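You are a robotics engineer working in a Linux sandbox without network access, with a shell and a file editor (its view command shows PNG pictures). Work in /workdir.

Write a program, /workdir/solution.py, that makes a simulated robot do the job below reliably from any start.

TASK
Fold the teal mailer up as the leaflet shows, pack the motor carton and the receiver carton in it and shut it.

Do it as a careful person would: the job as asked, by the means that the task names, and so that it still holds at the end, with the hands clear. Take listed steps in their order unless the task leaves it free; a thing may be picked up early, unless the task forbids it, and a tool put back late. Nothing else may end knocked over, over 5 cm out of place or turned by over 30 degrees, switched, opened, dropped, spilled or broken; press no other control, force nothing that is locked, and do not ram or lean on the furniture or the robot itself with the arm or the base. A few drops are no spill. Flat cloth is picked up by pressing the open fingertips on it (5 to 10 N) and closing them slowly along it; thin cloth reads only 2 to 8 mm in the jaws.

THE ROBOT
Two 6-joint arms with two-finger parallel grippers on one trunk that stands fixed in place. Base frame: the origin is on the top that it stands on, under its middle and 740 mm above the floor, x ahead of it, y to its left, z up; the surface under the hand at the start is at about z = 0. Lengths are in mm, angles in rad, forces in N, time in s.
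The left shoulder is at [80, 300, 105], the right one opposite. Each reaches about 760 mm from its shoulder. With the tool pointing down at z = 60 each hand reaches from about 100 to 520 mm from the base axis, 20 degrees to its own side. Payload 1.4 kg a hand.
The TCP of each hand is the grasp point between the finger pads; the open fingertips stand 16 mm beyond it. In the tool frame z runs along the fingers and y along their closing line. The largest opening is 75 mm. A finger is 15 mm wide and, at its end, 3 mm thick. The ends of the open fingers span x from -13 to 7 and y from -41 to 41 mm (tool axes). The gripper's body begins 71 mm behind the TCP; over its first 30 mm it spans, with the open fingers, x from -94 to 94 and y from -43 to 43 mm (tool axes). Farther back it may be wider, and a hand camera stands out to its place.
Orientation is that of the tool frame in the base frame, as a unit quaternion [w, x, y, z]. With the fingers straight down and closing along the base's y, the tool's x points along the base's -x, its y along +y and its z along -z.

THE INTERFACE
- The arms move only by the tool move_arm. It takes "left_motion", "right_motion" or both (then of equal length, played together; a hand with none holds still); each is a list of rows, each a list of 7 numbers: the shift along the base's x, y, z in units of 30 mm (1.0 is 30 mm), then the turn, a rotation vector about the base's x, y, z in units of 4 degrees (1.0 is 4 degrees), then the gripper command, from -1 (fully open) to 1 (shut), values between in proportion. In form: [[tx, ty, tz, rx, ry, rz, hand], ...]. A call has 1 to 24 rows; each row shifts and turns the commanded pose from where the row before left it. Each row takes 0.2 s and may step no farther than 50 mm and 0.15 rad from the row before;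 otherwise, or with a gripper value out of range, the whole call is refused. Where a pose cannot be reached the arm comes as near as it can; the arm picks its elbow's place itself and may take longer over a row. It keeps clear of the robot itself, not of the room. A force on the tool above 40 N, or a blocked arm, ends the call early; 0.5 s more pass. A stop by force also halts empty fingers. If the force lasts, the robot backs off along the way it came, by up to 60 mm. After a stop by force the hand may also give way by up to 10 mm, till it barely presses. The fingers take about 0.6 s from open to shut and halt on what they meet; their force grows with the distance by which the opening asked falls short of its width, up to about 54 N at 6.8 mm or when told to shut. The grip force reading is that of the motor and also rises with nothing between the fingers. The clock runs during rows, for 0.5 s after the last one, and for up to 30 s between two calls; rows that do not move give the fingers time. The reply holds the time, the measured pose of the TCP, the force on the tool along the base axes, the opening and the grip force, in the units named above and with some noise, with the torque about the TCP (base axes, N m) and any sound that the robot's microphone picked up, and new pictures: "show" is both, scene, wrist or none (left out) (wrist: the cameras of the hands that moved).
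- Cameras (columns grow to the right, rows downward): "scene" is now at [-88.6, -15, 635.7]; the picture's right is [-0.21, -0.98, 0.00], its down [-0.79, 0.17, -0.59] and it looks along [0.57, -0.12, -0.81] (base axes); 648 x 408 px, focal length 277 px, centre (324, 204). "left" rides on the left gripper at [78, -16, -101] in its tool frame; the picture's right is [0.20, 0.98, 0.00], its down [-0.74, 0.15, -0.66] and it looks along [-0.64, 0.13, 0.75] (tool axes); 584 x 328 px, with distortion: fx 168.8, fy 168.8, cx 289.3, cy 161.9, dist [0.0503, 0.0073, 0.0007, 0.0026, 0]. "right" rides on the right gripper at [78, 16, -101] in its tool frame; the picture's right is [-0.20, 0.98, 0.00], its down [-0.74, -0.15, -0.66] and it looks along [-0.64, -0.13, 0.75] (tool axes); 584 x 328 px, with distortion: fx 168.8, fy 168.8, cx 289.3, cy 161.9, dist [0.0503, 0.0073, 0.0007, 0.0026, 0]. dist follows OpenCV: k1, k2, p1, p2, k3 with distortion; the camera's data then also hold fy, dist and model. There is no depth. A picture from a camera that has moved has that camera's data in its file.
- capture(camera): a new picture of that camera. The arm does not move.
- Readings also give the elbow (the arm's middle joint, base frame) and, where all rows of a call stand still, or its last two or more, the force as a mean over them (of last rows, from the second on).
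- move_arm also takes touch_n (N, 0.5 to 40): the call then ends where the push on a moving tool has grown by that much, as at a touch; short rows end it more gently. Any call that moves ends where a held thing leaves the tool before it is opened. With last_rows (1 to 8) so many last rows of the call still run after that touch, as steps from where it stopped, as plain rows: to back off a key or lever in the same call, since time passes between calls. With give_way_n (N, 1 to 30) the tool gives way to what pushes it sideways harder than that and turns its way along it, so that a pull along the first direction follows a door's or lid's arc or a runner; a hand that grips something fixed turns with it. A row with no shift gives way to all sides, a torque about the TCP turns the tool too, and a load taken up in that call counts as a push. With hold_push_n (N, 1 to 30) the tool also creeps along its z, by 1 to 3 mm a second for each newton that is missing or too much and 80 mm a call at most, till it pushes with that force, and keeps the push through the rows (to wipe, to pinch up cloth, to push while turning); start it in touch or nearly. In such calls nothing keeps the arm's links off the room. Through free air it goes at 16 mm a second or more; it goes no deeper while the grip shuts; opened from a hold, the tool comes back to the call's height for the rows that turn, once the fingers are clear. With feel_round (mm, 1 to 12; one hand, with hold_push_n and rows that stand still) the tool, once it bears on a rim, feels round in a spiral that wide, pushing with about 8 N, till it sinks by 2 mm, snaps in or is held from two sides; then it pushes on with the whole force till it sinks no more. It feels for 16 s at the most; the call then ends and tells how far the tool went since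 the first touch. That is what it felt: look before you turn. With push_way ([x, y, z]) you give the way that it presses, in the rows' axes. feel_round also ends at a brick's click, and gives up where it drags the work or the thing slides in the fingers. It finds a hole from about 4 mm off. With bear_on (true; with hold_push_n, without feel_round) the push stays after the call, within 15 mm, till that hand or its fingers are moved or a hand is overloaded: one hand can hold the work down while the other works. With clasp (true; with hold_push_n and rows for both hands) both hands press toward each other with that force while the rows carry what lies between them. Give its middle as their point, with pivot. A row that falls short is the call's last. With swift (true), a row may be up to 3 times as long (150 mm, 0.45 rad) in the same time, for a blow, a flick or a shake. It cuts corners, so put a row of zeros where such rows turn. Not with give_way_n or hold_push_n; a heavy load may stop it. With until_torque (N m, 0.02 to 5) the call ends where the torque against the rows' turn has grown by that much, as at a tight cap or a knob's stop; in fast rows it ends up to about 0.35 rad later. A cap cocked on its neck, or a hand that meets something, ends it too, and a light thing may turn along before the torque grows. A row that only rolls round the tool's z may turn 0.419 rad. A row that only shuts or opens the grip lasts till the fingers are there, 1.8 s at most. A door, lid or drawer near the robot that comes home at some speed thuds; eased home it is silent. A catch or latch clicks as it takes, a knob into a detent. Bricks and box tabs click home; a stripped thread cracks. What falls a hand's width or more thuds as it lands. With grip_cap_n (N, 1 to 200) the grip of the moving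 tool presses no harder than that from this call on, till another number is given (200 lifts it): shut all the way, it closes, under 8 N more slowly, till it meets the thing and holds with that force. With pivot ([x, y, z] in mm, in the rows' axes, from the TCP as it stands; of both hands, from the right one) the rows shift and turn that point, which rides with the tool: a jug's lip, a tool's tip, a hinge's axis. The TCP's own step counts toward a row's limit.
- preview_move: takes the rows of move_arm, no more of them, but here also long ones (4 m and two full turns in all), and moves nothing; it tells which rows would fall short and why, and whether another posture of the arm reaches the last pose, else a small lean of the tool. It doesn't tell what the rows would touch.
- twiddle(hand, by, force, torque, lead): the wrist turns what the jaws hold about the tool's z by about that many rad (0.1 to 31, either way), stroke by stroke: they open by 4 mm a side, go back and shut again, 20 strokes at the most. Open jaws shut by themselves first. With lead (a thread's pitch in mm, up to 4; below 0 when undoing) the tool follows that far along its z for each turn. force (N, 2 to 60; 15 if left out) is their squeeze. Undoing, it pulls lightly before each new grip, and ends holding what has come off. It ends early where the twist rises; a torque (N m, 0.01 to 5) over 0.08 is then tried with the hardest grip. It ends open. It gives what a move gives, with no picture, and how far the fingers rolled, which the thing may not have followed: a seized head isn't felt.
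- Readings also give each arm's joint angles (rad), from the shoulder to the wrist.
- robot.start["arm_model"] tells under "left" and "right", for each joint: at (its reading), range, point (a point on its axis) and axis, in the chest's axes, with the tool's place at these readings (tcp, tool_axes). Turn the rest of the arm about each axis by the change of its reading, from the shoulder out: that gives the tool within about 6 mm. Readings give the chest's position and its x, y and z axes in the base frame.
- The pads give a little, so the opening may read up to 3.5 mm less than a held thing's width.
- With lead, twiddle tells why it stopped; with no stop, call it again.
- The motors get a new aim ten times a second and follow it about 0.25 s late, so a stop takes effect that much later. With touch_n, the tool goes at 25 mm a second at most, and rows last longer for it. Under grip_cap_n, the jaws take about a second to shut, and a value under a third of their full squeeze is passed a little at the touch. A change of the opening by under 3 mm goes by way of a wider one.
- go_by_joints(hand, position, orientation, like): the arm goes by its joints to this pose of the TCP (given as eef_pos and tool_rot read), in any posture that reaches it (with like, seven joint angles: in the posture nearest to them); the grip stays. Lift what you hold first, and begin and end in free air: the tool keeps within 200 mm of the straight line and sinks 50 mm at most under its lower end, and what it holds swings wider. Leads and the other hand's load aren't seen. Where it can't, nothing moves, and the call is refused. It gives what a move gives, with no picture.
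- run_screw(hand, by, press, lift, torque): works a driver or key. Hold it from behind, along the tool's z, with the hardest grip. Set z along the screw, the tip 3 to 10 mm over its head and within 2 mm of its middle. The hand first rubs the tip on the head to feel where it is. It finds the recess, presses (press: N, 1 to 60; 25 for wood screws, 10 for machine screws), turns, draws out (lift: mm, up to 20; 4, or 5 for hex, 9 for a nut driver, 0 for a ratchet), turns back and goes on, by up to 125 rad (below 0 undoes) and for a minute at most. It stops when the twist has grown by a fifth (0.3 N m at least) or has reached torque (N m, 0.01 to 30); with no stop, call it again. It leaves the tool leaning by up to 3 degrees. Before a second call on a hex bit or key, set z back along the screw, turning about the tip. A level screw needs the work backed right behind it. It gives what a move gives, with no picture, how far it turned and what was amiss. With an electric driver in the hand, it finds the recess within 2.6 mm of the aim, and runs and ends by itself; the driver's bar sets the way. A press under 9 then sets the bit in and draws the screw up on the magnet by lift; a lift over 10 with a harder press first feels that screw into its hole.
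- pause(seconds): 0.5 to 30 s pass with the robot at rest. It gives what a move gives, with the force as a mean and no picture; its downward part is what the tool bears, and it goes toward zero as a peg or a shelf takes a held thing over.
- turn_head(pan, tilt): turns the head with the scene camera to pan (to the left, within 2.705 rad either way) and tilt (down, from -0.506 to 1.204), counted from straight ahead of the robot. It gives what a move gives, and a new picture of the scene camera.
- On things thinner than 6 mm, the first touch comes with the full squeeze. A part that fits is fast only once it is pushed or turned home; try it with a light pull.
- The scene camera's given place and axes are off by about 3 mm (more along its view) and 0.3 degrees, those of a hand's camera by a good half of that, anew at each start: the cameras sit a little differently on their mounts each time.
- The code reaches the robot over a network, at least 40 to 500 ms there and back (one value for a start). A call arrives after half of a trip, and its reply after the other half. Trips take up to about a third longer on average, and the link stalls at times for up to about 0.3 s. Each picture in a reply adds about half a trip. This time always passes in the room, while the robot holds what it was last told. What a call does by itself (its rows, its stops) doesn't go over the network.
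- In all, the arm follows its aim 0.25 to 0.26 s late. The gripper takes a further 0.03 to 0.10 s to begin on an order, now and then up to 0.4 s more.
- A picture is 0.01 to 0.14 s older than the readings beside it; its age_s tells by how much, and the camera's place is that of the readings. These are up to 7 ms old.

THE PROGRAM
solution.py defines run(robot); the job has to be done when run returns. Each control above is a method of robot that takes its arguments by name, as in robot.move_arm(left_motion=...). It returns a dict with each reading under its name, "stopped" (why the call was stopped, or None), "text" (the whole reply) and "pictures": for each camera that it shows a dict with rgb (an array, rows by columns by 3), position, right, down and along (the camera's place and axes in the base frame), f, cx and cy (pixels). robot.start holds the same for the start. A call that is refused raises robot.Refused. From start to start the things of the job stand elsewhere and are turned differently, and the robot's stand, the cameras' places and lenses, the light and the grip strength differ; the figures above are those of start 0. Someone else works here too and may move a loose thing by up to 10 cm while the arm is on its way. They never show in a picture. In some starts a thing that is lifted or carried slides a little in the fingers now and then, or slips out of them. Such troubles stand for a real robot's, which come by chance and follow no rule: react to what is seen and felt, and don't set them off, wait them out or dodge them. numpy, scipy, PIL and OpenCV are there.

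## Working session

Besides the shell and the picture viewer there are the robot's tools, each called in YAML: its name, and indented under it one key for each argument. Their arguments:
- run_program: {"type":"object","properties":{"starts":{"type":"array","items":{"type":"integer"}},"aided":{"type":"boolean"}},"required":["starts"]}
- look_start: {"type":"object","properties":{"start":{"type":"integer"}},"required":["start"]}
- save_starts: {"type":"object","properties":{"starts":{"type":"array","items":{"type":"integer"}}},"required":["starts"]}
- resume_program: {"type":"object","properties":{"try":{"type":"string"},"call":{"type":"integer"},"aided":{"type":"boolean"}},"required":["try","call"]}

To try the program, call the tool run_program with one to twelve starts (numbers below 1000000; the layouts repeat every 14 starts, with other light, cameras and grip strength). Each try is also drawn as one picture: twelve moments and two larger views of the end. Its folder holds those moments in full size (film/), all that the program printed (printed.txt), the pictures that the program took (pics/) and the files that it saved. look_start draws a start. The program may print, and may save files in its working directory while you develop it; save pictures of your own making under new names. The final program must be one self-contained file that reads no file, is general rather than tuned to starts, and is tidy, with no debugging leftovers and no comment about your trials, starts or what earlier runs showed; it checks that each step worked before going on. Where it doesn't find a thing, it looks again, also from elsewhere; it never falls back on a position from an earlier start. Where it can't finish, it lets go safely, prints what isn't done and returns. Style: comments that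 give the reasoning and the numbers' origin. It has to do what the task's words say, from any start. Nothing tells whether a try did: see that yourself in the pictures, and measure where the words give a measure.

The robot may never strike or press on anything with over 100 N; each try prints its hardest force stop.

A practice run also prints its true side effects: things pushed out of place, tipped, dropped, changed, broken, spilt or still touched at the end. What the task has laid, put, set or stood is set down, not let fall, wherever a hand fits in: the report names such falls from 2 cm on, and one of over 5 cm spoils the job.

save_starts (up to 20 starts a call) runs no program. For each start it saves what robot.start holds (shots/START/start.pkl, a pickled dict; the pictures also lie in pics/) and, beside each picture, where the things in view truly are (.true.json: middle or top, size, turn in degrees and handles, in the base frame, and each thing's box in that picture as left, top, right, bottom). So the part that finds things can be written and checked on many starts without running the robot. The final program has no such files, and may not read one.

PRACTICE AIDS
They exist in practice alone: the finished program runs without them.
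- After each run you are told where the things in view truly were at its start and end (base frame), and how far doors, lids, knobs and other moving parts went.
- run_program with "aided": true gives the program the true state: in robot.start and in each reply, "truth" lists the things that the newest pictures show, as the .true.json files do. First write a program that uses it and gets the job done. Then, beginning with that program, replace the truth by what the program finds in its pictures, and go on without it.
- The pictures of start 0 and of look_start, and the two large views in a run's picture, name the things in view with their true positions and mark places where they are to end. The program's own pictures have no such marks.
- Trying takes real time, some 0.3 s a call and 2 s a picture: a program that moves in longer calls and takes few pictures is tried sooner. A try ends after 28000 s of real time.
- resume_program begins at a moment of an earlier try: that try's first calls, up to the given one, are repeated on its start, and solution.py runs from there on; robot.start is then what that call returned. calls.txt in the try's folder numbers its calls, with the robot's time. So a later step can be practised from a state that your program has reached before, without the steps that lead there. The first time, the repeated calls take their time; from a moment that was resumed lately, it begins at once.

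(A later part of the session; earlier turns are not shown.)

```bash
cd /workdir; cat src/d_job.py src/g_run.py; cat dev/kit.py dev/n1.py
```

```text
# --------------------------------------------------------------------------- getting about

# Places of the mailer are (x, y, yaw). At HOME the lid points away from the robot.
HOME = (235, -20, 0)
WALL = 430              # y of the room's wall beside the left arm, at its nearest
# Postures, as (tip, (cam, roll, pitch)) in a Frame. Those for the calibration pictures are like
# those of the work and differ enough to tell the joints' offsets apart.
PARKED = ((-20, 235, 110), (150, 20, 10))
SURVEY = [((260, 80, 50), (120, 50, 10)), ((190, 90, 50), (180, 60, -10)), ((270, 80, 80), (160, 60, 40)),
          ((300, 210, 140), (110, -30, 50)), ((230, 170, 80), (80, -30, 50)), ((230, 140, 50), (90, 40, 30)),
          ((235, 90, 80), (70, -10, 20)), ((230, 210, 110), (120, -10, -10)), ((255, 100, 50), (160, 0, 30)),
          ((255, 110, 50), (230, 20, 0))]
LOOKOUTS = [(215, 240), (215, 360), (390, 315), (330, 155)]


class Worker:
    """What all parts of the job share."""

    def __init__(self, robot):
        self.hands = Hands(robot)
        self.eyes = Eyes(self.hands)
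        self.calibrated = False
        self.holding = None     # (hand, frame, angle) while a hand holds the front wall

    def until(self, what, done, attempt, tries=3):
        """Makes attempts, each told its number, until `done` says so."""
        for n in range(tries + 1):
            try:
                if done():
                    return
                if n < tries:
                    attempt(n)
            except Setback as trouble:
                print(f"{what}: {trouble}")
                self.withdraw()
                if self.calibrated:
                    self.look_round()
        raise GiveUp(what)

    def withdraw(self):
        """Lets go of whatever is held, a carton after lowering it, and backs both hands out."""
        H, self.holding = self.hands, None
        for h in HANDS:
            moves = []
            if H.width(h) > max(35, H.goal[h].width + 3):
                moves += [lambda: self.lower(h, H.goal[h].tip * [1, 1, 0] + 6 * UP)]
            moves += [lambda: H.go({h: Way(width=min(OPEN, H.width(h) + 14), force=(0, 0, 0))}, rest=2),
                      lambda: H.go({h: Way(H.goal[h].tip - 50 * H.goal[h].R[:, 2] + [5, 0, 0])}, step=15),
                      lambda: H.go({h: Way(np.maximum(H.goal[h].tip, [170, -999, 100]))}, step=15),
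                      lambda: H.go({h: H.route(h, self.parked(h))}, step=25)]
            for move in moves:
                try:
                    move()
                except Setback as trouble:
                    print(f"withdrawing the {h} hand: {trouble}")

    def lower(self, h, tip):
        """Goes down toward a place until what is held bears on something. Tells whether it got there."""
        H = self.hands
        while H.goal[h].tip[2] > tip[2] + 0.1 and H.tip(h)[2] < H.goal[h].tip[2] + 6:
            H.go({h: Way(np.r_[tip[:2], max(tip[2], H.goal[h].tip[2] - 14)])}, step=7)
        H.go({h: Way(force=(0, 0, -3))}, rest=1)
        return H.tip(h)[2] < tip[2] + 6

    def frame(self, h, spin=0):
        return Frame(self.eyes.place() + [0, 0, spin], h)

    def look(self, expected=(), hands=HANDS):
        """Looks at the mailer. What the pictures cannot tell is taken to be as expected. A hand
        that holds the mailer is too near and too bent by its load to see it well."""
        self.eyes.state.update(expected)
        self.eyes.look(*[h for h in hands if not self.holding or h != self.holding[0]])

    def look_round(self):
        for n in range(len(LOOKOUTS)):
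            try:
                return self.look()
            except Setback:
                self.look_out(n)
        raise GiveUp("finding the mailer")

    def look_out(self, n):
        """Takes the arms to one of several postures that hide and show different parts of the bench."""
        H, (x, y) = self.hands, LOOKOUTS[n % len(LOOKOUTS)]
        H.go({h: H.route(h, Frame((0, -25, 0), h).way((x, y, 125), (180, 10, 0), 0)) for h in HANDS}, rest=1)

    def parked(self, h):
        return Frame(HOME, h).way(*PARKED, 0)

    def park(self, *hands):
        self.hands.go({h: self.parked(h) for h in hands or HANDS}, rest=1)

    def room(self, h, ways):
        """The least gap (mm) that the arm leaves to the post, its own column and the room's wall on
        these way points. A degree short of a joint's limit counts as 4 mm."""
        arm, q = self.hands.arm[h], self.hands.joints(h)
        post, least = np.vstack([points for points, _ in POST.values()]), np.inf
        for way in ways:
            q, miss = arm.solve(way.tip - TIP * way.R[:, 2], way.R, q)
            parts = body(arm, q, way.width)
            gaps = [4 * np.degrees(min((q - arm.limits[:, 0]).min(), (arm.limits[:, 1] - q).min())) - 10 * miss]
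            for name, (points, radius) in parts.items():
                gaps += [WALL - points[:, 1].max() - radius, cdist(points, post).min() - radius - POST["post"][1]]
                if name not in ("column", "upper arm", "elbow", "forearm"):
                    gaps += [cdist(points, parts[own][0]).min() - radius - parts[own][1] for own in ("column", "upper arm")]
            least = min(least, *gaps)
        return least

    def calibrate(self, attempt):
        """The joint readings are off by degrees. Both hands look at the flat blank from several
        postures, and all errors are fitted to those pictures and the scene's together."""
        H, eyes, views = self.hands, self.eyes, []
        if not eyes.find_blank():
            self.look_out(attempt + 2)
            if not eyes.find_blank():
                raise Setback("the mailer is not in sight")
        before = eyes.place()
        for place, pose in SURVEY:
            H.go({h: Frame((0, 0, 0), h).way(place, pose, 0) for h in HANDS}, rest=1, show="wrist")
            views += [View(h, H.reading["pictures"][h], H) for h in HANDS]
        self.park()
        views.append(eyes.find_blank())
        if not views[-1] or np.abs(wrap(eyes.place() - before)).max() > 2.5:
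            raise Setback("the mailer has moved")
        self.calibrated = eyes.calibrate(views)

    def wake(self):
        H = self.hands
        H.go({h: H.route(h, self.parked(h)) for h in HANDS})
        H.take(H.robot.turn_head(pan=0, tilt=1.2))
        self.until("calibrating the arms", lambda: self.calibrated, self.calibrate)


def run(robot):
    job = Folder(robot)
    steps = [("get ready", job.wake), ("clear the bench", job.clear_bench), ("fold the tray", job.fold_tray),
             ("pack the cartons", job.pack_all), ("shut the mailer", job.close_lid)]
    for n, (_, step) in enumerate(steps):
        try:
            step()
        except (GiveUp, robot.Refused) as trouble:
            job.withdraw()
            print(f"Stopped at {trouble}. Not done: {', '.join(name for name, _ in steps[n:])}.")
            return
    print("The mailer is folded, packed and shut.")


import inspect, pickle, time, os, traceback, builtins
np.set_printoptions(precision=1,suppress=True,linewidth=200)
LOG=[None]; VERB=[1]; CK={}
def log(*a):
    if LOG[0] is None: LOG[0]=open('log.txt','w')
    builtins.print(*a,file=LOG[0],flush=True)
def print(*a): builtins.print(*a); log('PRINT',*a)
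def short(n):
    n=n[12:]
    for a,b in(('inner wall','inner'),('outer wall','outer'),('wall top','top'),('lid wing','wing'),('tuck flap','tuck'),(' wall','')): n=n.replace(a,b)
    return n
class Spy:
    def __init__(s,robot): s.r=robot; s.start=robot.start; s.Refused=robot.Refused; s.n=0; s.truth={}; s.t0=time.time(); s.all=dict(robot.start); s.note(robot.start)
    def note(s,r):
        for t in r.get('truth',[]): s.truth[t['name']]=dict(t,n=s.n)
    def __getattr__(s,k):
        f=getattr(s.r,k)
        def g(**a):
            r=f(**a); s.n+=1; s.note(r); s.t=r.get('t',s.t); s.all={**s.all,**r}
            ex=[l for l in r['text'].split('\n') if l and not any(k in l.split(':')[0] for k in('left_','right_','chest','head pan','allow a turn','pictures','taken','truth','so far')) and not l.startswith('t:')]
            if ex: log(f'  #{s.n} TEXT',[l[:260] for l in ex])
            if r.get('pictures'): pickle.dump(dict(r={k:v for k,v in s.all.items() if k!='arm_model'},truth=s.truth,n=s.n),open(f'look{s.n:03d}.pkl','wb'),protocol=4)
            return r
        return g
    def place(s):
        m=s.truth.get('teal mailer'); return np.array([*m['centre'][:2],wrap(m['yaw']+90)]) if m else np.zeros(3)
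    def angles(s,back=0): return {short(n):t['now'] for n,t in sorted(s.truth.items()) if 'now' in t and n.startswith('teal') and t['n']>=s.n-back}
def after(cls,name,fn):
    old=getattr(cls,name)
    def new(s,*a,**k):
        r=old(s,*a,**k); fn(s,r,*a,**k); return r
    setattr(cls,name,new)
def before(cls,name,fn):
    old=getattr(cls,name)
    def new(s,*a,**k):
        fn(s,*a,**k); return old(s,*a,**k)
    setattr(cls,name,new)
def unreach(s,h,goal,miss,q):
    if getattr(s,'un',None)!=(s.robot.n,h): log('  UNREACH',h,goal.tip,round(miss,1),np.round(q,2).tolist())
    s.un=(s.robot.n,h)
before(Hands,'out_of_reach',unreach)
def elbow(s,rows,options):
    if 'left' in rows[0]:
        a=s.arm['left']; q=s.joints('left'); ey=0
        for r in rows[::2]:
            g=r['left'][1]; q=a.solve(g.tip-TIP*g.R[:,2],g.R,q)[0]; ey=max(ey,a.chain(q)[2][2][1])
        if ey>350: log('  ELBOW',round(ey))
before(Hands,'send',elbow)
def went(s,r,moves,*a,**k):
    if VERB[0]>1:
        for h in moves:
            f=Frame(JOB[0].eyes.place(),h); t=s.tip(h)
            log(f" #{s.robot.n} t{s.reading['t']:.0f}",h[0],f.local(t),'err',f.axes.T@(t-s.goal[h].tip),'F',(f.axes.T@s.force(h)).round(),'w',s.width(h))
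after(Hands,'go',went)
PEEK=set()
def peek(s,r,moves,*a,**k):
    f=[f for f in inspect.stack()[2:5] if f.function!='new'][0]
    if f.function in PEEK and k.get('rest'):
        R=s.robot; R.capture(camera='scene'); A=R.angles(); old=s.__dict__.setdefault('old',{}); ch={n:a for n,a in A.items() if abs(a-old.get(n,0))>3}; old.update(ch); h=list(moves)[-1]; F=Frame(R.place()+JOB[0].eyes.state['d0'],h)
        log(f"   peek#{R.n} {f.function}:{f.lineno}",R.place(),R.truth['teal mailer']['tilt'],h[0],F.local(s.tip(h)).round(),'F',(F.axes.T@s.force(h)).round(),'w',s.width(h),' '.join(f'{sh(n)}={a:.0f}' for n,a in ch.items()))
after(Hands,'go',peek)
HELP=[False]
def sh(n): return n.replace('left ','L').replace('right ','R').replace('front ear','fe').replace('back ear','be')
def told(s,r,*a,**k):
    R=s.hands.robot; A=R.angles(len(a)); old=s.__dict__.setdefault('old',{}); d=s.place()-R.place(); d[2]=wrap(d[2]); d=d-s.state.get('d0',0)
    ch={n:a for n,a in A.items() if n in s.state and (abs(a-old.get(n,(0,0))[0])>3 or abs(s[n]-a-old.get(n,(0,0))[1])>3)}; old.update({n:(a,s[n]-a) for n,a in ch.items()})
    fr=[f.function for f in inspect.stack()[2:6] if f.function not in('look','new','<lambda>')][0]
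    log(f"#{R.n} t{R.t:.0f} {fr}",R.place().round(),'err',d,'tilt',R.truth.get('teal mailer',{}).get('tilt'),' '.join(f"{sh(n)}={a:.0f}({s[n]-a:+.0f})" for n,a in ch.items()))
    s.__dict__.setdefault('hist',{})[R.n]=(s.__dict__.get('prior'),dict(s.state),set(s.locked),len(a)+1,fr); pickle.dump((s.hands.robot.start['arm_model'],s.hist),open('states.pkl','wb'))
    if HELP[0] and 'd0' in s.state and A:
        bad={n:a for n,a in A.items() if n in s.state and n not in s.locked and abs(s[n]-a)>(20 if n.split()[-1] in('ear','top','inner') else 10 if n.split()[-1] in('wing','tuck','outer') else 6)}
        if np.hypot(*d[:2])>4 or abs(d[2])>3: bad.update(zip(('x','y','yaw'),R.place()+s.state['d0']))
        if bad: log('   OVERRIDE',*map(sh,bad)); s.state.update(bad)
def prior(s,*a): s.prior=dict(s.state)
before(Eyes,'look',prior)
after(Eyes,'find_blank',told)
after(Eyes,'look',told)
def cal(s,r,views):
    told(s,r); d=s.place()-s.hands.robot.place(); d[2]=0; s.state['d0']=d; log('CAL',r,*[arm_errors(s.state,h) for h in HANDS],*[np.array([s[c,k] for k in range(6)]) for c in('scene',)+HANDS])
after(Eyes,'calibrate',cal)
def cart(s,r,name,*a):
    R=s.hands.robot; t=R.truth.get(name+' carton')
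    log(f'#{R.n} t{R.t:.0f} CARTON',name,t and (t['centre'],t['yaw'],t['tilt']),a[-1], None if r is None or not t else np.array([r['x']-t['centre'][0],r['y']-t['centre'][1],wrap(2*(r['yaw']-t['yaw']))/2]))
after(Eyes,'find_carton',cart); after(Eyes,'check_carton',cart)
JOB=[None]
def keep(s,what,*a,**k):
    H=s.hands; R=H.robot; log(f'== #{R.n} t{H.reading["t"]:.0f} real {time.time()-R.t0:.0f}',what)
    g=lambda w:(w.tip,w.R,w.width,w.force)
    CK.setdefault(R.n,pickle.dumps(dict(command=H.command,heading=H.heading,goal={h:g(w) for h,w in H.goal.items()},truth=R.truth,
        reading={k:v for k,v in H.reading.items() if k!='pictures'},state=s.eyes.state,locked=s.eyes.locked,job={k:v for k,v in s.__dict__.items() if k not in('hands','eyes','holding')},holding=s.holding and (s.holding[0],(*s.holding[1].origin[:2],s.holding[1].yaw),s.holding[2]))))
    pickle.dump(CK,open('ck.pkl','wb'))
before(Worker,'until',keep)
def begin(robot,cls,resume=None):
    R=Spy(robot); R.t=0
    if resume:
        CK.update({n:c for n,c in pickle.load(open(f'/workdir/runs/{resume[0]}/ck.pkl','rb')).items() if n<=resume[1]}); c=pickle.loads(CK[resume[1]])
        for k,v in c['reading'].items(): robot.start.setdefault(k,v)
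        robot.start['arm_model']=c['reading']['arm_model']
    J=JOB[0]=cls(R); H=J.hands
    if resume:
        R.n=resume[1]; R.truth=c['truth']; H.command=c['command']; H.heading=c['heading']; H.goal={h:Way(*w) for h,w in c['goal'].items()}; J.eyes.state=c['state']; J.eyes.locked=c['locked']; J.__dict__.update(c['job']); k=c['holding']; J.holding=k and (k[0],Frame(k[1],k[0]),k[2])
        for h in HANDS: H.arm[h]=H.model[h].corrected(arm_errors(c['state'],h))
    return J
def guarded(f):
    try: f()
    except Exception: log(traceback.format_exc()); builtins.print(traceback.format_exc()[-300:])
    log('END real',round(time.time()-JOB[0].hands.robot.t0))
def steps(J,first=0,last=5):
    def f():
        for step in (J.wake,J.clear_bench,J.fold_tray,J.pack_all,J.close_lid)[first:last]: step()
        builtins.print('DONE')
    guarded(f)
def run(robot):
    J=begin(robot,Folder); HELP[0]=True; PEEK.update(('front_wall','back_wall','side_wall','seat','tuck_flap','wing','shut')); steps(J)
```

```bash
cd /workdir; cat dev/ops.py
```

```text
def arc(hinge,r,a,off=0):
    """point at distance r along a panel that has turned by a from the direction +1, off toward its outside"""
    return np.array([hinge+r*cosd(a)+off*sind(a),1.5+r*sind(a)-off*cosd(a)])
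def ramp(a,xs,ys): return np.array([np.interp(a,xs,y) for y in np.array(ys,float).T]) if np.ndim(ys)>1 else np.interp(a,xs,ys)
HOME=(235,-20,0); QUARTER=(245,-40,90)
STATION=dict(left=(256,-70,-13),right=(254,-8,8))
class Job:
    def __init__(s,H): s.H=H; s.held=False; s.lean=(48,17)
    def f(s,h,spin=0): return Frame(s.H.place+[0,0,spin],h)
    def park(s,hands=HANDS,width=0):
        s.H.go({h:Frame(HOME,h).way((-20,235,110),(150,20,10),width) for h in hands})
    def press(s,f,h,p,pose,N,high=70):
        H=s.H
        H.go({h:[f.way((p[0],p[1],high),pose,0),f.way((p[0],p[1],14),pose,0)]},step=25)
        H.go({h:[f.way((p[0],p[1],4),pose,0),f.way((p[0],p[1],4),pose,0,(0,0,-N))]},step=6,rest=1)
    def release(s,h,high=70):
        g=s.H.goal[h]; s.H.go({h:[Way(force=(0,0,0)),Way(g.tip*[1,1,0]+[0,0,high])]},step=20)
    def stroke(s,spin,shift,r=92,u=10,N=7,step=6,mu=0.5):
        H=s.H; c0=s.f('left').point([u,0,0])
        def pos(h,k):
            a=90*SIGN[h]+spin*(k-.5); return c0+k*np.r_[shift,0]+r*np.array([cosd(a),sind(a),0])
        def at(h,k,z,F=0,drag=0):
            p=pos(h,k); w=Frame((p[0],p[1],0),h).way((0,0,z),(180,16,0),0,(0,0,-F))
            w.force=w.force+drag*F*unit(pos(h,k+.01)-p); return w
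        H.go({h:at(h,0,30) for h in HANDS})
        H.go({h:[at(h,0,8),at(h,0,4,N)] for h in HANDS},step=12,rest=1)
        H.go({h:[at(h,k,4,N,mu) for k in np.linspace(0,1,7)[1:]] for h in HANDS},step=step,rest=1)
        H.go({h:[at(h,1,4),at(h,1,30)] for h in HANDS},step=15)
    def drag(s,goal):
        H=s.H
        for _ in range(8):
            left=wrap(goal[2]-H.place[2]); d=np.array(goal[:2])-H.place[:2]; H.report()
            if abs(left)<8 and np.linalg.norm(d)<15: return
            n=max(1,abs(left)/45)
            s.stroke(np.clip(left/0.8,-70,70),d/n)
    def flick(s,h,f,hinge,length,u,top,crease=0.19,push=14):
        """f: a frame whose +v points from the hinge to the free edge"""
        H=s.H; edge=hinge+length; lift=crease/length*1000
        W=lambda v,z,F=(0,0,0):f.way((u,v+1,z),(180,0,0),0,F)
        H.go({h:[W(edge+14,60),W(edge+12,8)]},step=25)
        H.go({h:[W(edge+10,0,(0,0,-4)),W(edge,0,(0,-2,-4)),W(edge,0,(0,-push,-4))]},step=4,rest=1)
        def A(a): T=lift*min(1,a/18); return W(*arc(hinge,length,a,1.5),(0,-push*cosd(a)-T*sind(a),-push*sind(a)+T*cosd(a)))
        H.go({h:[A(a) for a in np.linspace(0,top,7)]},step=3)
        H.go({h:[A(top*.6),W(*arc(hinge,length,top*.5,1.5),(0,-3,0)),W(edge+15,25)]},step=10)
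    def front_wall(s,h='right',peak=160):
        H=s.H; o=OTHER[h]; f=s.f(h,-90); g=s.f(o,-90)
        if not s.held: s.press(g,o,(0,20),(180,25,0),14)
        H.go({o:Way(force=(0,0,-27))}); s.flick(h,f,49,60.5,-20,34)
        f=s.f(h,-90); a0=H.angles()['front']
        if a0<6: raise GiveUp('flick')
        R=lambda a:(180,ramp(a,[30,100,160],[55,45,25]),0)
        def W(a,off=3,F=0):
            v,z=arc(49,48,a,off)
            return f.way((-22,v,max(z,3.5)),R(a),0,np.array([0,-sind(a),cosd(a)])*F)
        H.go({h:[f.way((-22,125,25),R(0),0),f.way((-22,120,3.5),R(0),0,(0,0,-1))]},step=12,rest=1)
        H.go({h:f.way((-22,97,3.5),R(0),0,(0,-3,-1))},step=5,rest=1)
        for b0,b1 in ((10,60),(60,90),(90,120),(120,135),(135,150),(150,165)):
            H.go({h:[W(a,F=3) for a in np.linspace(b0,b1,int((b1-b0)/7)+1)]},step=12,rest=1)
        H.look()
        H.go({h:[W(a) for a in np.linspace(165,60,8)]+[Way(W(60,20).tip+[0,0,50])]},step=20)
        s.release(o); s.park(); H.report()
    def swing(s,h,goal):
        H=s.H; a=H.angles()['front']; f=s.f(h); p0=H.place.copy()
        u,z=arc(49,35,a); R=attitude(90 if h=='left' else 90)
        W=lambda f,dz,w:f.way((-u if w else -49,25,z+dz),attitude(90,0,10),w)
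        H.go({h:[W(f,60,40),W(f,0,40)]},step=20)
        H.go({h:W(f,0,0)},step=3,rest=3)
        d=np.array(goal)-p0; d[2]=wrap(d[2])
        H.go({h:[W(Frame(p0+k*d,h),0,0) for k in np.linspace(0,1,8)]},step=15,rest=1)
        H.go({h:Way(width=40)},rest=3); H.go({h:W(Frame(goal,h),60,40)}); H.report()
    def back_wall(s,h,peak=162):
        H=s.H; f=s.f(h); o=OTHER[h]; g=s.f(o)
        s.press(g,o,(-8,55),(90,0,33),18,90)
        H.go({h:[f.way((222,130,60),(180,64,5),0),f.way((222,105,-25),(180,64,0),0),f.way((222,35,-38),(180,64,0),0)]},step=25)
        def W(a):
            u,z=arc(49,173,a,ramp(a,[0,60,90,130],[30,20,8,3]))
            return f.way((u,ramp(a,[60,90],[35,42]),z),(180,ramp(a,[0,20,90,150],[64,68,55,30]),ramp(a,[80,120],[0,-10])),0)
        def P(a,F=0,off=3):
            u,z=arc(49,46,a,off); return f.way((u,35,z),(180,35,-5),0,(-F*sind(a),0,F*cosd(a)))
        H.go({h:[W(a) for a in np.linspace(0,76,10)]},step=25,rest=1); H.look()
        H.go({h:[W(a) for a in np.linspace(76,32,6)]},step=25)
        s.release(o,40); H.go({o:g.way((0,137,50),(180,28,0),0)}); s.press(g,o,(0,137),(180,28,0),20,40)
        H.go({h:[W(a) for a in np.linspace(32,130,13)]},step=25,rest=1); H.look()
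        H.go({h:[P(130,2,6),P(140,4)]},step=15,rest=1)
        H.go({h:[P(150,6),P(peak,12)]},step=6,rest=1); H.look()
        H.go({h:[P(a) for a in np.linspace(150,85,6)]+[P(85,0,15),Way(P(85,0,15).tip+f.axes@[20,130,20])]},step=20)
        s.release(o); s.park()
    def grip_way(s,f,a,w,dz=0,N=0):
        return f.way(fold((-84,s.lean[0],1.5),front=a)+[-0.2*dz,0,dz],(90,a-90,s.lean[1]),w,(0,0,-N))
    def hold_front(s,h,N=10,goal=None,upright=90):
        H=s.H; f=s.f(h); a=s.angle('front'); goal=goal or STATION[OTHER[h]]
        H.go({h:[s.grip_way(f,min(a,upright),36,60),s.grip_way(f,min(a,upright),36)]},step=25)
        H.go({h:s.grip_way(f,a,0)},rest=2); f=Frame(goal,h); a=upright or a; s.grip=(f,a)
        H.go({h:[s.grip_way(f,a,0),s.grip_way(f,a,0,0,N)]},step=15,rest=1); H.look()
    def let_go(s,h):
        H=s.H; f,a=s.grip; H.go({h:[Way(force=(0,0,0)),Way(width=36),Way(width=36),s.grip_way(f,a,36,60)]},step=25)
    def angle(s,n):
        return s.H.angles()[n] if s.H.sim else {short(k):t['now'] for k,t in s.H.truth.items() if 'now' in t and k.startswith('teal')}[n]
    def back_ear(s,h,peak=172):
        H=s.H; f=s.f(h); a=s.angle('back')
        def W(e,R,F=0):
            A=dict(ear=e,back=min(a,83)+F*ramp(e,[0,90,150],[3,0,-8]))
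            return f.way(fold((49+22,79.7+34,-4),**A),R,0,spin(**A)@[0,0,F])
        out=lambda w,d:Way(w.tip+f.axes@d,w.R,0,(0,0,0))
        R=leaning(195,104,56)
        H.go({h:[out(W(-35,R),[0,50,40]),W(-35,R)]},step=25)
        H.go({h:[W(e,R,1.7*(e>0)) for e in np.linspace(-20,112,9)]+[W(50,R),out(W(40,R),[0,60,30])]},step=14)
        R=leaning(80,116,48)
        H.go({h:[out(W(28,R),[-20,75,35]),out(W(28,R),[-12,28,8])]},step=25)
        H.go({h:[W(e,R,1.7*(e>45)) for e in np.linspace(28,peak,13)]},step=12,rest=1); H.look()
        H.go({h:[W(e,R) for e in np.linspace(peak-15,80,5)]+[out(W(80,R),[-10,45,15])]},step=20)
    def front_ear(s,h,peak=158):
        H=s.H; f=s.f(h); a=s.angle('front')
        def W(e,r=33,F=0):
            A=dict(ear=e,front=a)
            return f.way(fold((-82,79.7+r,-4),**A),leaning(92,84,46),0,spin(**A)@[0,0,F])
        H.go({h:[Way(W(0).tip+f.axes@[0,45,10],W(0).R,0),Way(W(-50).tip+f.axes@[-5,30,10]),W(-50)]},step=25)
        H.go({h:[W(e,F=1.7*(e>0)) for e in np.linspace(-35,peak,15)]},step=12,rest=1); H.look()
        H.go({h:[W(e) for e in np.linspace(peak-15,70,6)]+[Way(W(70).tip+f.axes@[0,60,30])]},step=20)
    def right_back(s,h,peak=98):
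        H=s.H; f=s.f(h); a0=s.angle('back')
        def W(a,out=0):
            u,z=arc(49,112,a,5)
            return f.way((u,84+out,z),(180,62,6),0)
        H.go({h:[W(a0,90),W(a0-18,80),W(a0-18)]},step=25)
        H.go({h:[W(a) for a in np.linspace(a0-18,peak,5)]},step=12,rest=1); H.look()
        H.go({h:[W(72),W(70,80),W(90,100)]},step=20); H.look()
    def side(s,h,u=-10,pitch=26):
        H=s.H; o=OTHER[h]; f=s.f(h); g,a=s.grip
        up=s.grip_way(g,a,0); T=turn_deg(g.axes[:,0],8*SIGN[h]); c=g.point((0,83,0)); up=Way(c+T@(up.tip-c)+[0,0,2],T@up.R,0,(0,0,0))
        H.go({o:up,h:f.way((u,232,40),(180,48,0),0)},step=25)
        H.go({h:[f.way((u,228,7),(180,48,0),0),f.way((u,194,6),(180,48,0),0)]},step=14); H.look()
        def A(b,F=0): return f.way(fold((u,194,-4-17*sind(max(42-b,0))),outer=b),(180,ramp(b,[15,90],[48,60]),ramp(b,[10,60],[0,pitch])),0,spin(outer=b)@[0,0,F])
        H.go({o:[s.grip_way(g,a,0),s.grip_way(g,a,0,0,12)],h:A(14)},step=12,rest=1)
        H.go({h:[A(b,1) for b in np.linspace(14,94,9)]},step=18,rest=1); H.look(); f=s.f(h)
        def N(t,w=None,F=0):
            p=fold((u,198,-.5),inner=max(t-90,min(t/2,7)),top=t-max(t-90,min(t/2,7)),outer=90)
            roll=ramp(t,[30,45,70,90,120,150,170],[60,56,42,33,20,6,0])
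            if w is None: w=min(OPEN,(85.5-p[1])/cosd(roll)) if t>45 else OPEN
            return f.way(p,(180,roll,pitch),w,(0,0,-F),finger=(0,-1,1))
        H.go({h:[N(5,w) for w in np.linspace(0,75,11)]},step=12)
        H.go({h:[N(t,F=2.2*sind(t)) for t in (15,30,45,60,72,84,96,108,120)]},step=8,rest=1); H.look()
        s.let_go(o); s.park([o])
        H.go({h:[N(t,F=F) for t,F in ((130,3),(140,4),(150,5),(155,5))]},step=5,rest=2); H.look()
        s.seat(h,s.f(h),u,pitch)
    def seat(s,h,f,u,pitch):
        H=s.H; P=(180,0,pitch)
        for w in(9.1,8.7,9.5):
            H.go({h:f.way((u,80,17),P,w,(0,0,0))},step=3,rest=2); t=H.reading.get('text',''); log('grip',H.reading.get(h+'_grip_force'))
            H.go({h:[f.way((u,80,15),P,w,(0,0,-6)),f.way((u,80,7),P,w,(0,0,-8))]},step=2.5,rest=1); t+=H.reading.get('text',''); log('grip',H.reading.get(h+'_grip_force'))
            H.go({h:Way(force=(0,0,0))},rest=1); v=f.local(H.tip(h))[1]
            if 'click' in t or H.sim: break
            H.go({h:[Way(width=15),f.way((u,80,24),P,15)]},step=8)
        else: raise GiveUp('no click')
        H.go({h:[Way(width=30),Way(width=30),f.way((u-10,v,80),P,30)]},step=20)
        s.park([h]); H.look()
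CREASE=dict(front=((-49,0),(0,1,0)),back=((49,0),(0,-1,0)),lid=((110,0),(0,-1,0)),tuck=((203.5,0),(0,-1,0)),ear=((0,79.7),(1,0,0)),outer=((0,83.3),(1,0,0)),top=((0,144.3),(1,0,0)),inner=((0,151),(1,0,0)),wing=((0,71.4),(1,0,0)))
def fold(p,**angles):
    for n,a in angles.items():
        c=np.array([*CREASE[n][0],1.5]); p=c+turn_deg(CREASE[n][1],a)@(p-c)
    return p
def leaning(cam,toward,angle): return turn_deg([-sind(toward),cosd(toward),0],angle)@attitude(cam)
def axes(z,x):
    z=unit(z); x=unit(np.array(x,float)-z*(z@x)); return np.array([x,np.cross(z,x),z]).T
def spin(**angles):
    R=np.eye(3)
    for n,a in angles.items(): R=turn_deg(CREASE[n][1],a)@R
    return R
def reseat(s,h,w=9.1,u=-15):
    H=s.H; f=s.f(h)
    H.go({h:[f.way((u-10,78,85),(180,0,15),36),f.way((u,78,28),(180,0,15),36)]},step=20)
    H.go({h:f.way((u,80,28),(180,0,15),w)},step=5,rest=3)
    H.go({h:[f.way((u,80,26),(180,0,15),w,(0,0,-6)),f.way((u,80,12),(180,0,15),w,(0,0,-8))]},step=2.5,rest=1); log('grip',H.reading.get(h+'_grip_force'))
    H.go({h:Way(force=(0,0,0))},rest=1); t=f.local(H.tip(h))
    H.go({h:[Way(width=30),Way(width=30),f.way((u-10,t[1],80),(180,0,15),30)]},step=20); s.park([h])
def side_on(tilt): return axes((-sind(tilt),-cosd(tilt),0),(-1,0,0))
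def tuck(s,h,peak=110,twist=94,tilt=55,hold=24,v=12,N=2):
    H=s.H; f=s.f(h); o=OTHER[h]; g=s.f(o); A=dict(lid=s.angle('lid'),back=s.angle('back')); r=44
    def G(w,out=0,F=(0,0,0)): return g.way(fold((158+out*sind(hold),60+out*cosd(hold),1.5),**A),spin(**A)@side_on(hold),w,F)
    def T(a,w,out=0):
        B=dict(tuck=a,**A)
        return f.way(fold((203.5+34+out*sind(tilt),v+out*cosd(tilt),1.5),**B),spin(**B)@side_on(tilt),w)
    aside=lambda w,d:Way(w.tip+f.axes@d,w.R,w.width)
    H.go({o:[G(55,90),G(55)]},step=25)
    H.go({o:G(0)},rest=2)
    H.go({h:[aside(T(0,50),[0,150,-50]),aside(T(0,50),[0,90,-10]),aside(T(0,50),[0,50,0]),T(0,50)]},step=25)
    H.go({h:T(0,0)},rest=2)
    H.go({h:[T(a,0) for a in np.linspace(0,twist,10)[1:]]},step=20,rest=1)
    H.go({h:[T(a,0) for a in np.linspace(twist,48,5)[1:]]+[T(48,30),T(48,30),T(48,30,40)]},step=20)
    a0=48; push=lambda a:N*ramp(a,[a0,a0+40],[0,1])*np.array([-cosd(a)*(a<90),0,-sind(a)])
    def W(a,out=0,load=1):
        off=1.5+3*max(cosd(a),0); n=r*sind(a)-off*cosd(a)
        return f.way(fold((203.5+r*cosd(a)+off*sind(a)+out,v+out,1.5+n),**A),spin(**A)@side_on(tilt),60,load*push(a),finger=(-1,0,0))
    H.go({h:[W(a0,25),W(a0-8)]},step=20)
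    H.go({h:[W(a) for a in np.linspace(a0,90,6)]},step=15,rest=1)
    H.go({h:[W(a) for a in np.linspace(90,peak,4)]},step=8,rest=1); H.look()
    H.go({h:[W(a,load=0) for a in np.linspace(peak-15,55,4)]+[W(55,15,0),aside(W(55,15,0),[0,90,0])]},step=15)
    H.go({o:[G(55),G(55),G(55),G(55,90)]},step=25)
def wing(s,h,peak=165,b=90,tilt=24):
    H=s.H; f=s.f(h); r=40; b0=s.angle('back')
    def W(a,b=b,out=0,w=None):
        off=1.5+3*max(cosd(a),0); n=r*sind(a)-off*cosd(a)
        F=0
        if w is None: w=60 if a<100 else min(60,n+ramp(a,[100,130],[12,1.5])); F=2.4*(b>80)
        return f.way(fold((154,71.4+r*cosd(a)+off*sind(a)+out,1.5+n+ramp(a,[0,30,90,130],[0,8,5,0])),back=b),spin(back=90)@side_on(tilt),w,(-F*max(cosd(a),0),-F*sind(a),0),finger=(-1,0,0))
    H.go({h:[W(0,b0-12,60),W(0,b0-12)]},step=25)
    H.go({h:[W(0,x) for x in np.linspace(b0-12,b,4)]+[W(a) for a in np.linspace(0,100,9)]},step=12,rest=1)
    H.go({h:[W(a) for a in np.linspace(100,peak,8)]},step=8,rest=2); H.look()
    H.go({h:[W(a,w=72) for a in np.linspace(peak-20,85,4)]+[W(85,out=70,w=72)]},step=15)
Job.reseat=reseat; Job.tuck=tuck; Job.wing=wing
TRAY=dict(lid=0,front=82,back=64,**{s+n:90 for s in 'LR' for n in('fe','be','out','top','in')})
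TRAY=dict(lid=0,front=86,back=83,**{s+n:90 for s in 'LR' for n in('fe','be','out','top','in')})
def shut(s,h,v=4,tilt=50,t=106,r=38,b=91,k=0.7,dl=20,err=(0,0,0),end=63,cap=0.0,ease=6):
    H=s.H; f=s.f(h); a0=s.angle('tuck'); b0=s.angle('back'); f.origin=f.origin+err
    D=lambda a:np.array([-sind(a),0,cosd(a)])
    def P(a,l=0,lean=0,behind=0,up=0,load=1):
        A=dict(lid=l,back=ramp(a,[a0+10,95],[b0,b])); q=fold((203.5+r,v,-1.5*max(cosd(a+l-lean),0)),tuck=a,**A); n=spin(**A)[:,2]
        R=spin(back=90+lean); w=(q-fold((150,0,0),**A))@n/(R[:,2]@n)
        Mt=160*ramp(a,[a0,t],[.15,1]); N2=Mt/r; d=(q-w*R[:,2]-fold((110,v,0),**A))@spin(**A)[:,0]
        N1=max(0,170*ramp(l,[0,15],[0,1])-N2*(r+93.5*cosd(a)))/d*(behind==0)
        F=k*load*(N1*D(l+90)+N2*D(l+a+90)); F[0]=min(F[0],cap)
        return f.way(q+[0,0,up+LIFT],R@side_on(tilt),min(OPEN,w+behind),F,finger=R[:,2])
    LIFT=0 if H.sim else 2
    start=P(a0,behind=18,up=30,load=0)
    H.go({h:[Way(start.tip+f.axes@[0,150,-30],start.R,start.width),Way(start.tip+f.axes@[0,90,0]),start]},step=25)
    H.go({h:[P(a,ramp(a,[a0,85],[0,4]),ramp(a,[70,95],[0,5-dl]),ramp(a,[a0,100],[18,12])) for a in np.linspace(a0,94,6)]},step=8,rest=1)
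    H.go({h:[P(96,5,5-dl,5),P(t-ease,7,7-dl)]},step=4,rest=1)
    H.go({h:[P(t-ease,l,l-dl) for l in np.linspace(10,22,3)]},step=10,rest=1)
    H.go({h:[P(t-ease,l,l-dl) for l in np.linspace(28,38,3)]},step=10,rest=1)
    H.go({h:[P(t,l,l-dl) for l in np.linspace(46,54,3)]},step=8,rest=1); H.look(h)
    H.go({h:[P(t,l,l-dl) for l in np.linspace(58,end,2)]},step=8,rest=1)
    d=93.5-r*sind(t-90+dl)/cosd(dl)
    def L(l,lean=0,w=55,F=3,up=0,d=d): return f.way(fold((110+d,v,0),lid=l,back=b)+[0,0,up+LIFT],spin(back=90+lean)@side_on(tilt),w,(0,0,-F),finger=(1,0,1))
    H.go({h:[L(end+1,33,45),L(end+1,26,50),L(end+2,20,55),L(end+4,15,60)]},step=10,rest=1)
    H.go({h:[L(l,12,60) for l in(72,78,84,90)]+[L(90,12,60,F=10)]},step=5,rest=2)
    H.go({h:[L(90,12,w,F=10) for w in np.linspace(56,d*-1+93.5+2,8)]},step=5,rest=2); H.look()
    H.go({h:[L(90,12,w,F=6) for w in(32,36)]+[L(90,12,36,F=0),L(90,12,36,F=0,up=30)]},step=6); H.look(); H.go({h:L(90,w=60,F=0,up=100)})
Job.shut=shut
```

```bash
cd /workdir; sed -n '1,140p' src/b_sight.py
```

```text
# --------------------------------------------------------------------------- the things

# The blank as measured in rectified pictures, in the mailer's frame (u toward the lid, v to the
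# side). Each panel: the panel it hangs on, a point of the crease, its axis, and the outline.
CARD = 3.0
PANELS = {
    "base": (None, (0, 0), None, [(49, 83), (-49, 83)]),
    "front": ("base", (-49, 0), (0, 1, 0), [(-49, 80), (-109.5, 80), (-109.5, 10.5), (-102, 7.4), (-99, 1)]),
    "back": ("base", (49, 0), (0, -1, 0), [(110, 80), (49, 80)]),
    "lid": ("back", (110, 0), (0, -1, 0), [(203.5, 72.5), (110, 72.5)]),
    "tuck": ("lid", (203.5, 0), (0, -1, 0),
             [(259, 42), (257.5, 51), (253.5, 58.5), (247, 64), (238, 67), (203.5, 67.3)]),
}
EAR = [(52, 79.7), (107.3, 79.7), (106.5, 100.5), (91.5, 124.3), (57, 124.3), (52.5, 120)]
SIDE_PANELS = {
    "front ear": ("front", (0, 79.7), (1, 0, 0), [(-u, v) for u, v in EAR[::-1]]),
    "back ear": ("back", (0, 79.7), (1, 0, 0), EAR),
    "outer": ("base", (0, 83.3), (1, 0, 0), [(-49.8, 83), (49.8, 83), (49.8, 144.3), (-49.8, 144.3)]),
    "top": ("outer", (0, 144.3), (1, 0, 0), [(-45.8, 144.3), (45.8, 144.3), (45.8, 151), (-45.8, 151)]),
    "inner": ("top", (0, 151), (1, 0, 0), [(-45.8, 151), (45.8, 151), (42.8, 209.8), (-42.8, 209.8)]),
    "wing": ("lid", (0, 71.4), (1, 0, 0),
             [(113, 71.4), (197.5, 71.4), (179, 124), (154.3, 124), (146.6, 119.8), (132.6, 108.5),
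              (125.3, 100.5), (118.6, 90.5), (115, 80.8)]),
}
CREASES = {name: (np.array([*point, CARD / 2]), np.array(axis))
           for name, (_, point, axis, _) in {**PANELS, **SIDE_PANELS}.items() if axis}


def fold(p, **angles):
    """Where a point of the flat blank gets to when its creases turn, the nearest crease first."""
    for name, angle in angles.items():
        point, axis = CREASES[name.replace("_", " ")]
        p = point + turn_deg(axis, angle) @ (p - point)
    return p


def spin(**angles):
    """How a panel is turned by those creases."""
    R = np.eye(3)
    for name, angle in angles.items():
        R = turn_deg(CREASES[name.replace("_", " ")][1], angle) @ R
    return R


class Solid:
    """A thing with flat faces of one colour. Faces run anticlockwise as seen from outside."""

    def __init__(self, name, faces, corners):
        self.name, self.faces = name, faces
        samples = []
        for k, face in enumerate(faces):
            for i, j in zip(face, np.roll(face, -1)):
                count = max(1, int(np.linalg.norm(corners[i] - corners[j]) / 5))
                samples += [(k, i, j, (n + 0.5) / count) for n in range(count)]
        samples = np.array(samples)
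        self.face, self.start, self.end = samples[:, :3].astype(int).T
        self.along = samples[:, 3:]

    def edge_points(self, corners, chosen):
        k = self.along[chosen]
        return corners[self.start[chosen]] * (1 - k) + corners[self.end[chosen]] * k


class Mailer(Solid):
    """Its state is x, y, yaw, pitch (tipped forward) and each crease's angle."""

    def __init__(self):
        self.panels = {}
        for name, (parent, point, axis, half) in PANELS.items():
            self.panels[name] = (parent, point, axis, half + [(u, -v) for u, v in half[::-1]])
        for side, s in SIGN.items():
            for name, (parent, point, axis, outline) in SIDE_PANELS.items():
                self.panels[f"{side} {name}"] = (f"{side} {parent}" if parent in SIDE_PANELS else parent,
                                                 (0, s * point[1]), (s, 0, 0), [(u, s * v) for u, v in outline[::s]])
        self.flat = {name: np.array([(u, v, z) for z in (CARD, 0) for u, v in panel[3]], float)
                     for name, panel in self.panels.items()}
        faces, first = [], 0
        for corners in self.flat.values():
            n = len(corners) // 2
            faces += [first + np.arange(n), first + n + np.arange(n)[::-1]]
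            first += 2 * n
        super().__init__("mailer", faces, np.vstack(list(self.flat.values())))

    def corners(self, state):
        tipped = turn_deg([0, -1, 0], state["pitch"])
        lift = 49 * abs(sind(state["pitch"]))
        placed = {"base": (turn_deg(UP, state["yaw"]) @ tipped, np.array([state["x"], state["y"], lift]))}
        for name, (parent, point, axis, _) in self.panels.items():
            if parent:
                (R, t), point = placed[parent], np.array([*point, CARD / 2])
                turned = R @ turn_deg(axis, state[name])
                placed[name] = (turned, t + (R - turned) @ point)
        return np.vstack([self.flat[name] @ R.T + t for name, (R, t) in placed.items()])


class Carton(Solid):
    """Its state is x, y, yaw (of its long side) and z (of its underside)."""

    def __init__(self, name, size):
        self.size = np.array(size, float)
        self.local = np.array([(x, y, z) for z in (1, 0) for x, y in ((.5, .5), (-.5, .5), (-.5, -.5), (.5, -.5))])
        faces = [[0, 1, 2, 3]] + [[i, i + 4, (i + 1) % 4 + 4, (i + 1) % 4] for i in range(4)]
        super().__init__(name, [np.array(face) for face in faces], self.local * size)

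    def corners(self, state):
        return (self.local * self.size) @ turn_deg(UP, state["yaw"]).T + [state["x"], state["y"], state["z"]]


def tint(name, rgb):
    """How strongly each pixel has a thing's colour: as a difference of channels, which mixes
    evenly across an edge, and as a share of the brightness, which holds in shadow. The share is
    scaled so that 1 lies about midway between the thing and the bench."""
    r, g, b = np.moveaxis(rgb, -1, 0)
    if name == "mailer":        # teal; neither the blue carton nor anything grass green
        strength = g - r - 1.5 * np.maximum(0, b - 1.1 * g) - 2 * np.maximum(0, 0.7 * g - b)
        return strength, strength / (g + r + 8) / 0.11
    if name == "receiver":      # blue
        return b - g, (b - g) / (b + g + 8) / 0.07
    strength = np.minimum(r - g, 1.6 * (g - b))      # orange; not the red tray
    return strength, strength / (r + g + 8) / 0.14


# --------------------------------------------------------------------------- the robot's shape

def line(a, b, count=2):
    return np.linspace(a, b, count)


def body(arm, q, width):
    """The parts of an arm as measured in pictures: name -> (points, radius round them)."""
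    p, R, points, axes = arm.chain(q)
    tool = lambda local: p + np.asarray(local, float) @ R.T
    side = np.sign(points[0][1])
    parts = {
        "column": (line(points[0] * [1, 1, 0] + [0, 0, 25], points[1] + [0, 0, 25], 4), 48),
        "upper arm": (line(points[1], points[2], 8), 35),
        "elbow": (points[2] + line(-20 * axes[2], 20 * axes[2]) + [0, 0, 20], 58),
        "forearm": (line(points[2] + [0, 0, 45], points[3], 8), 33),
```

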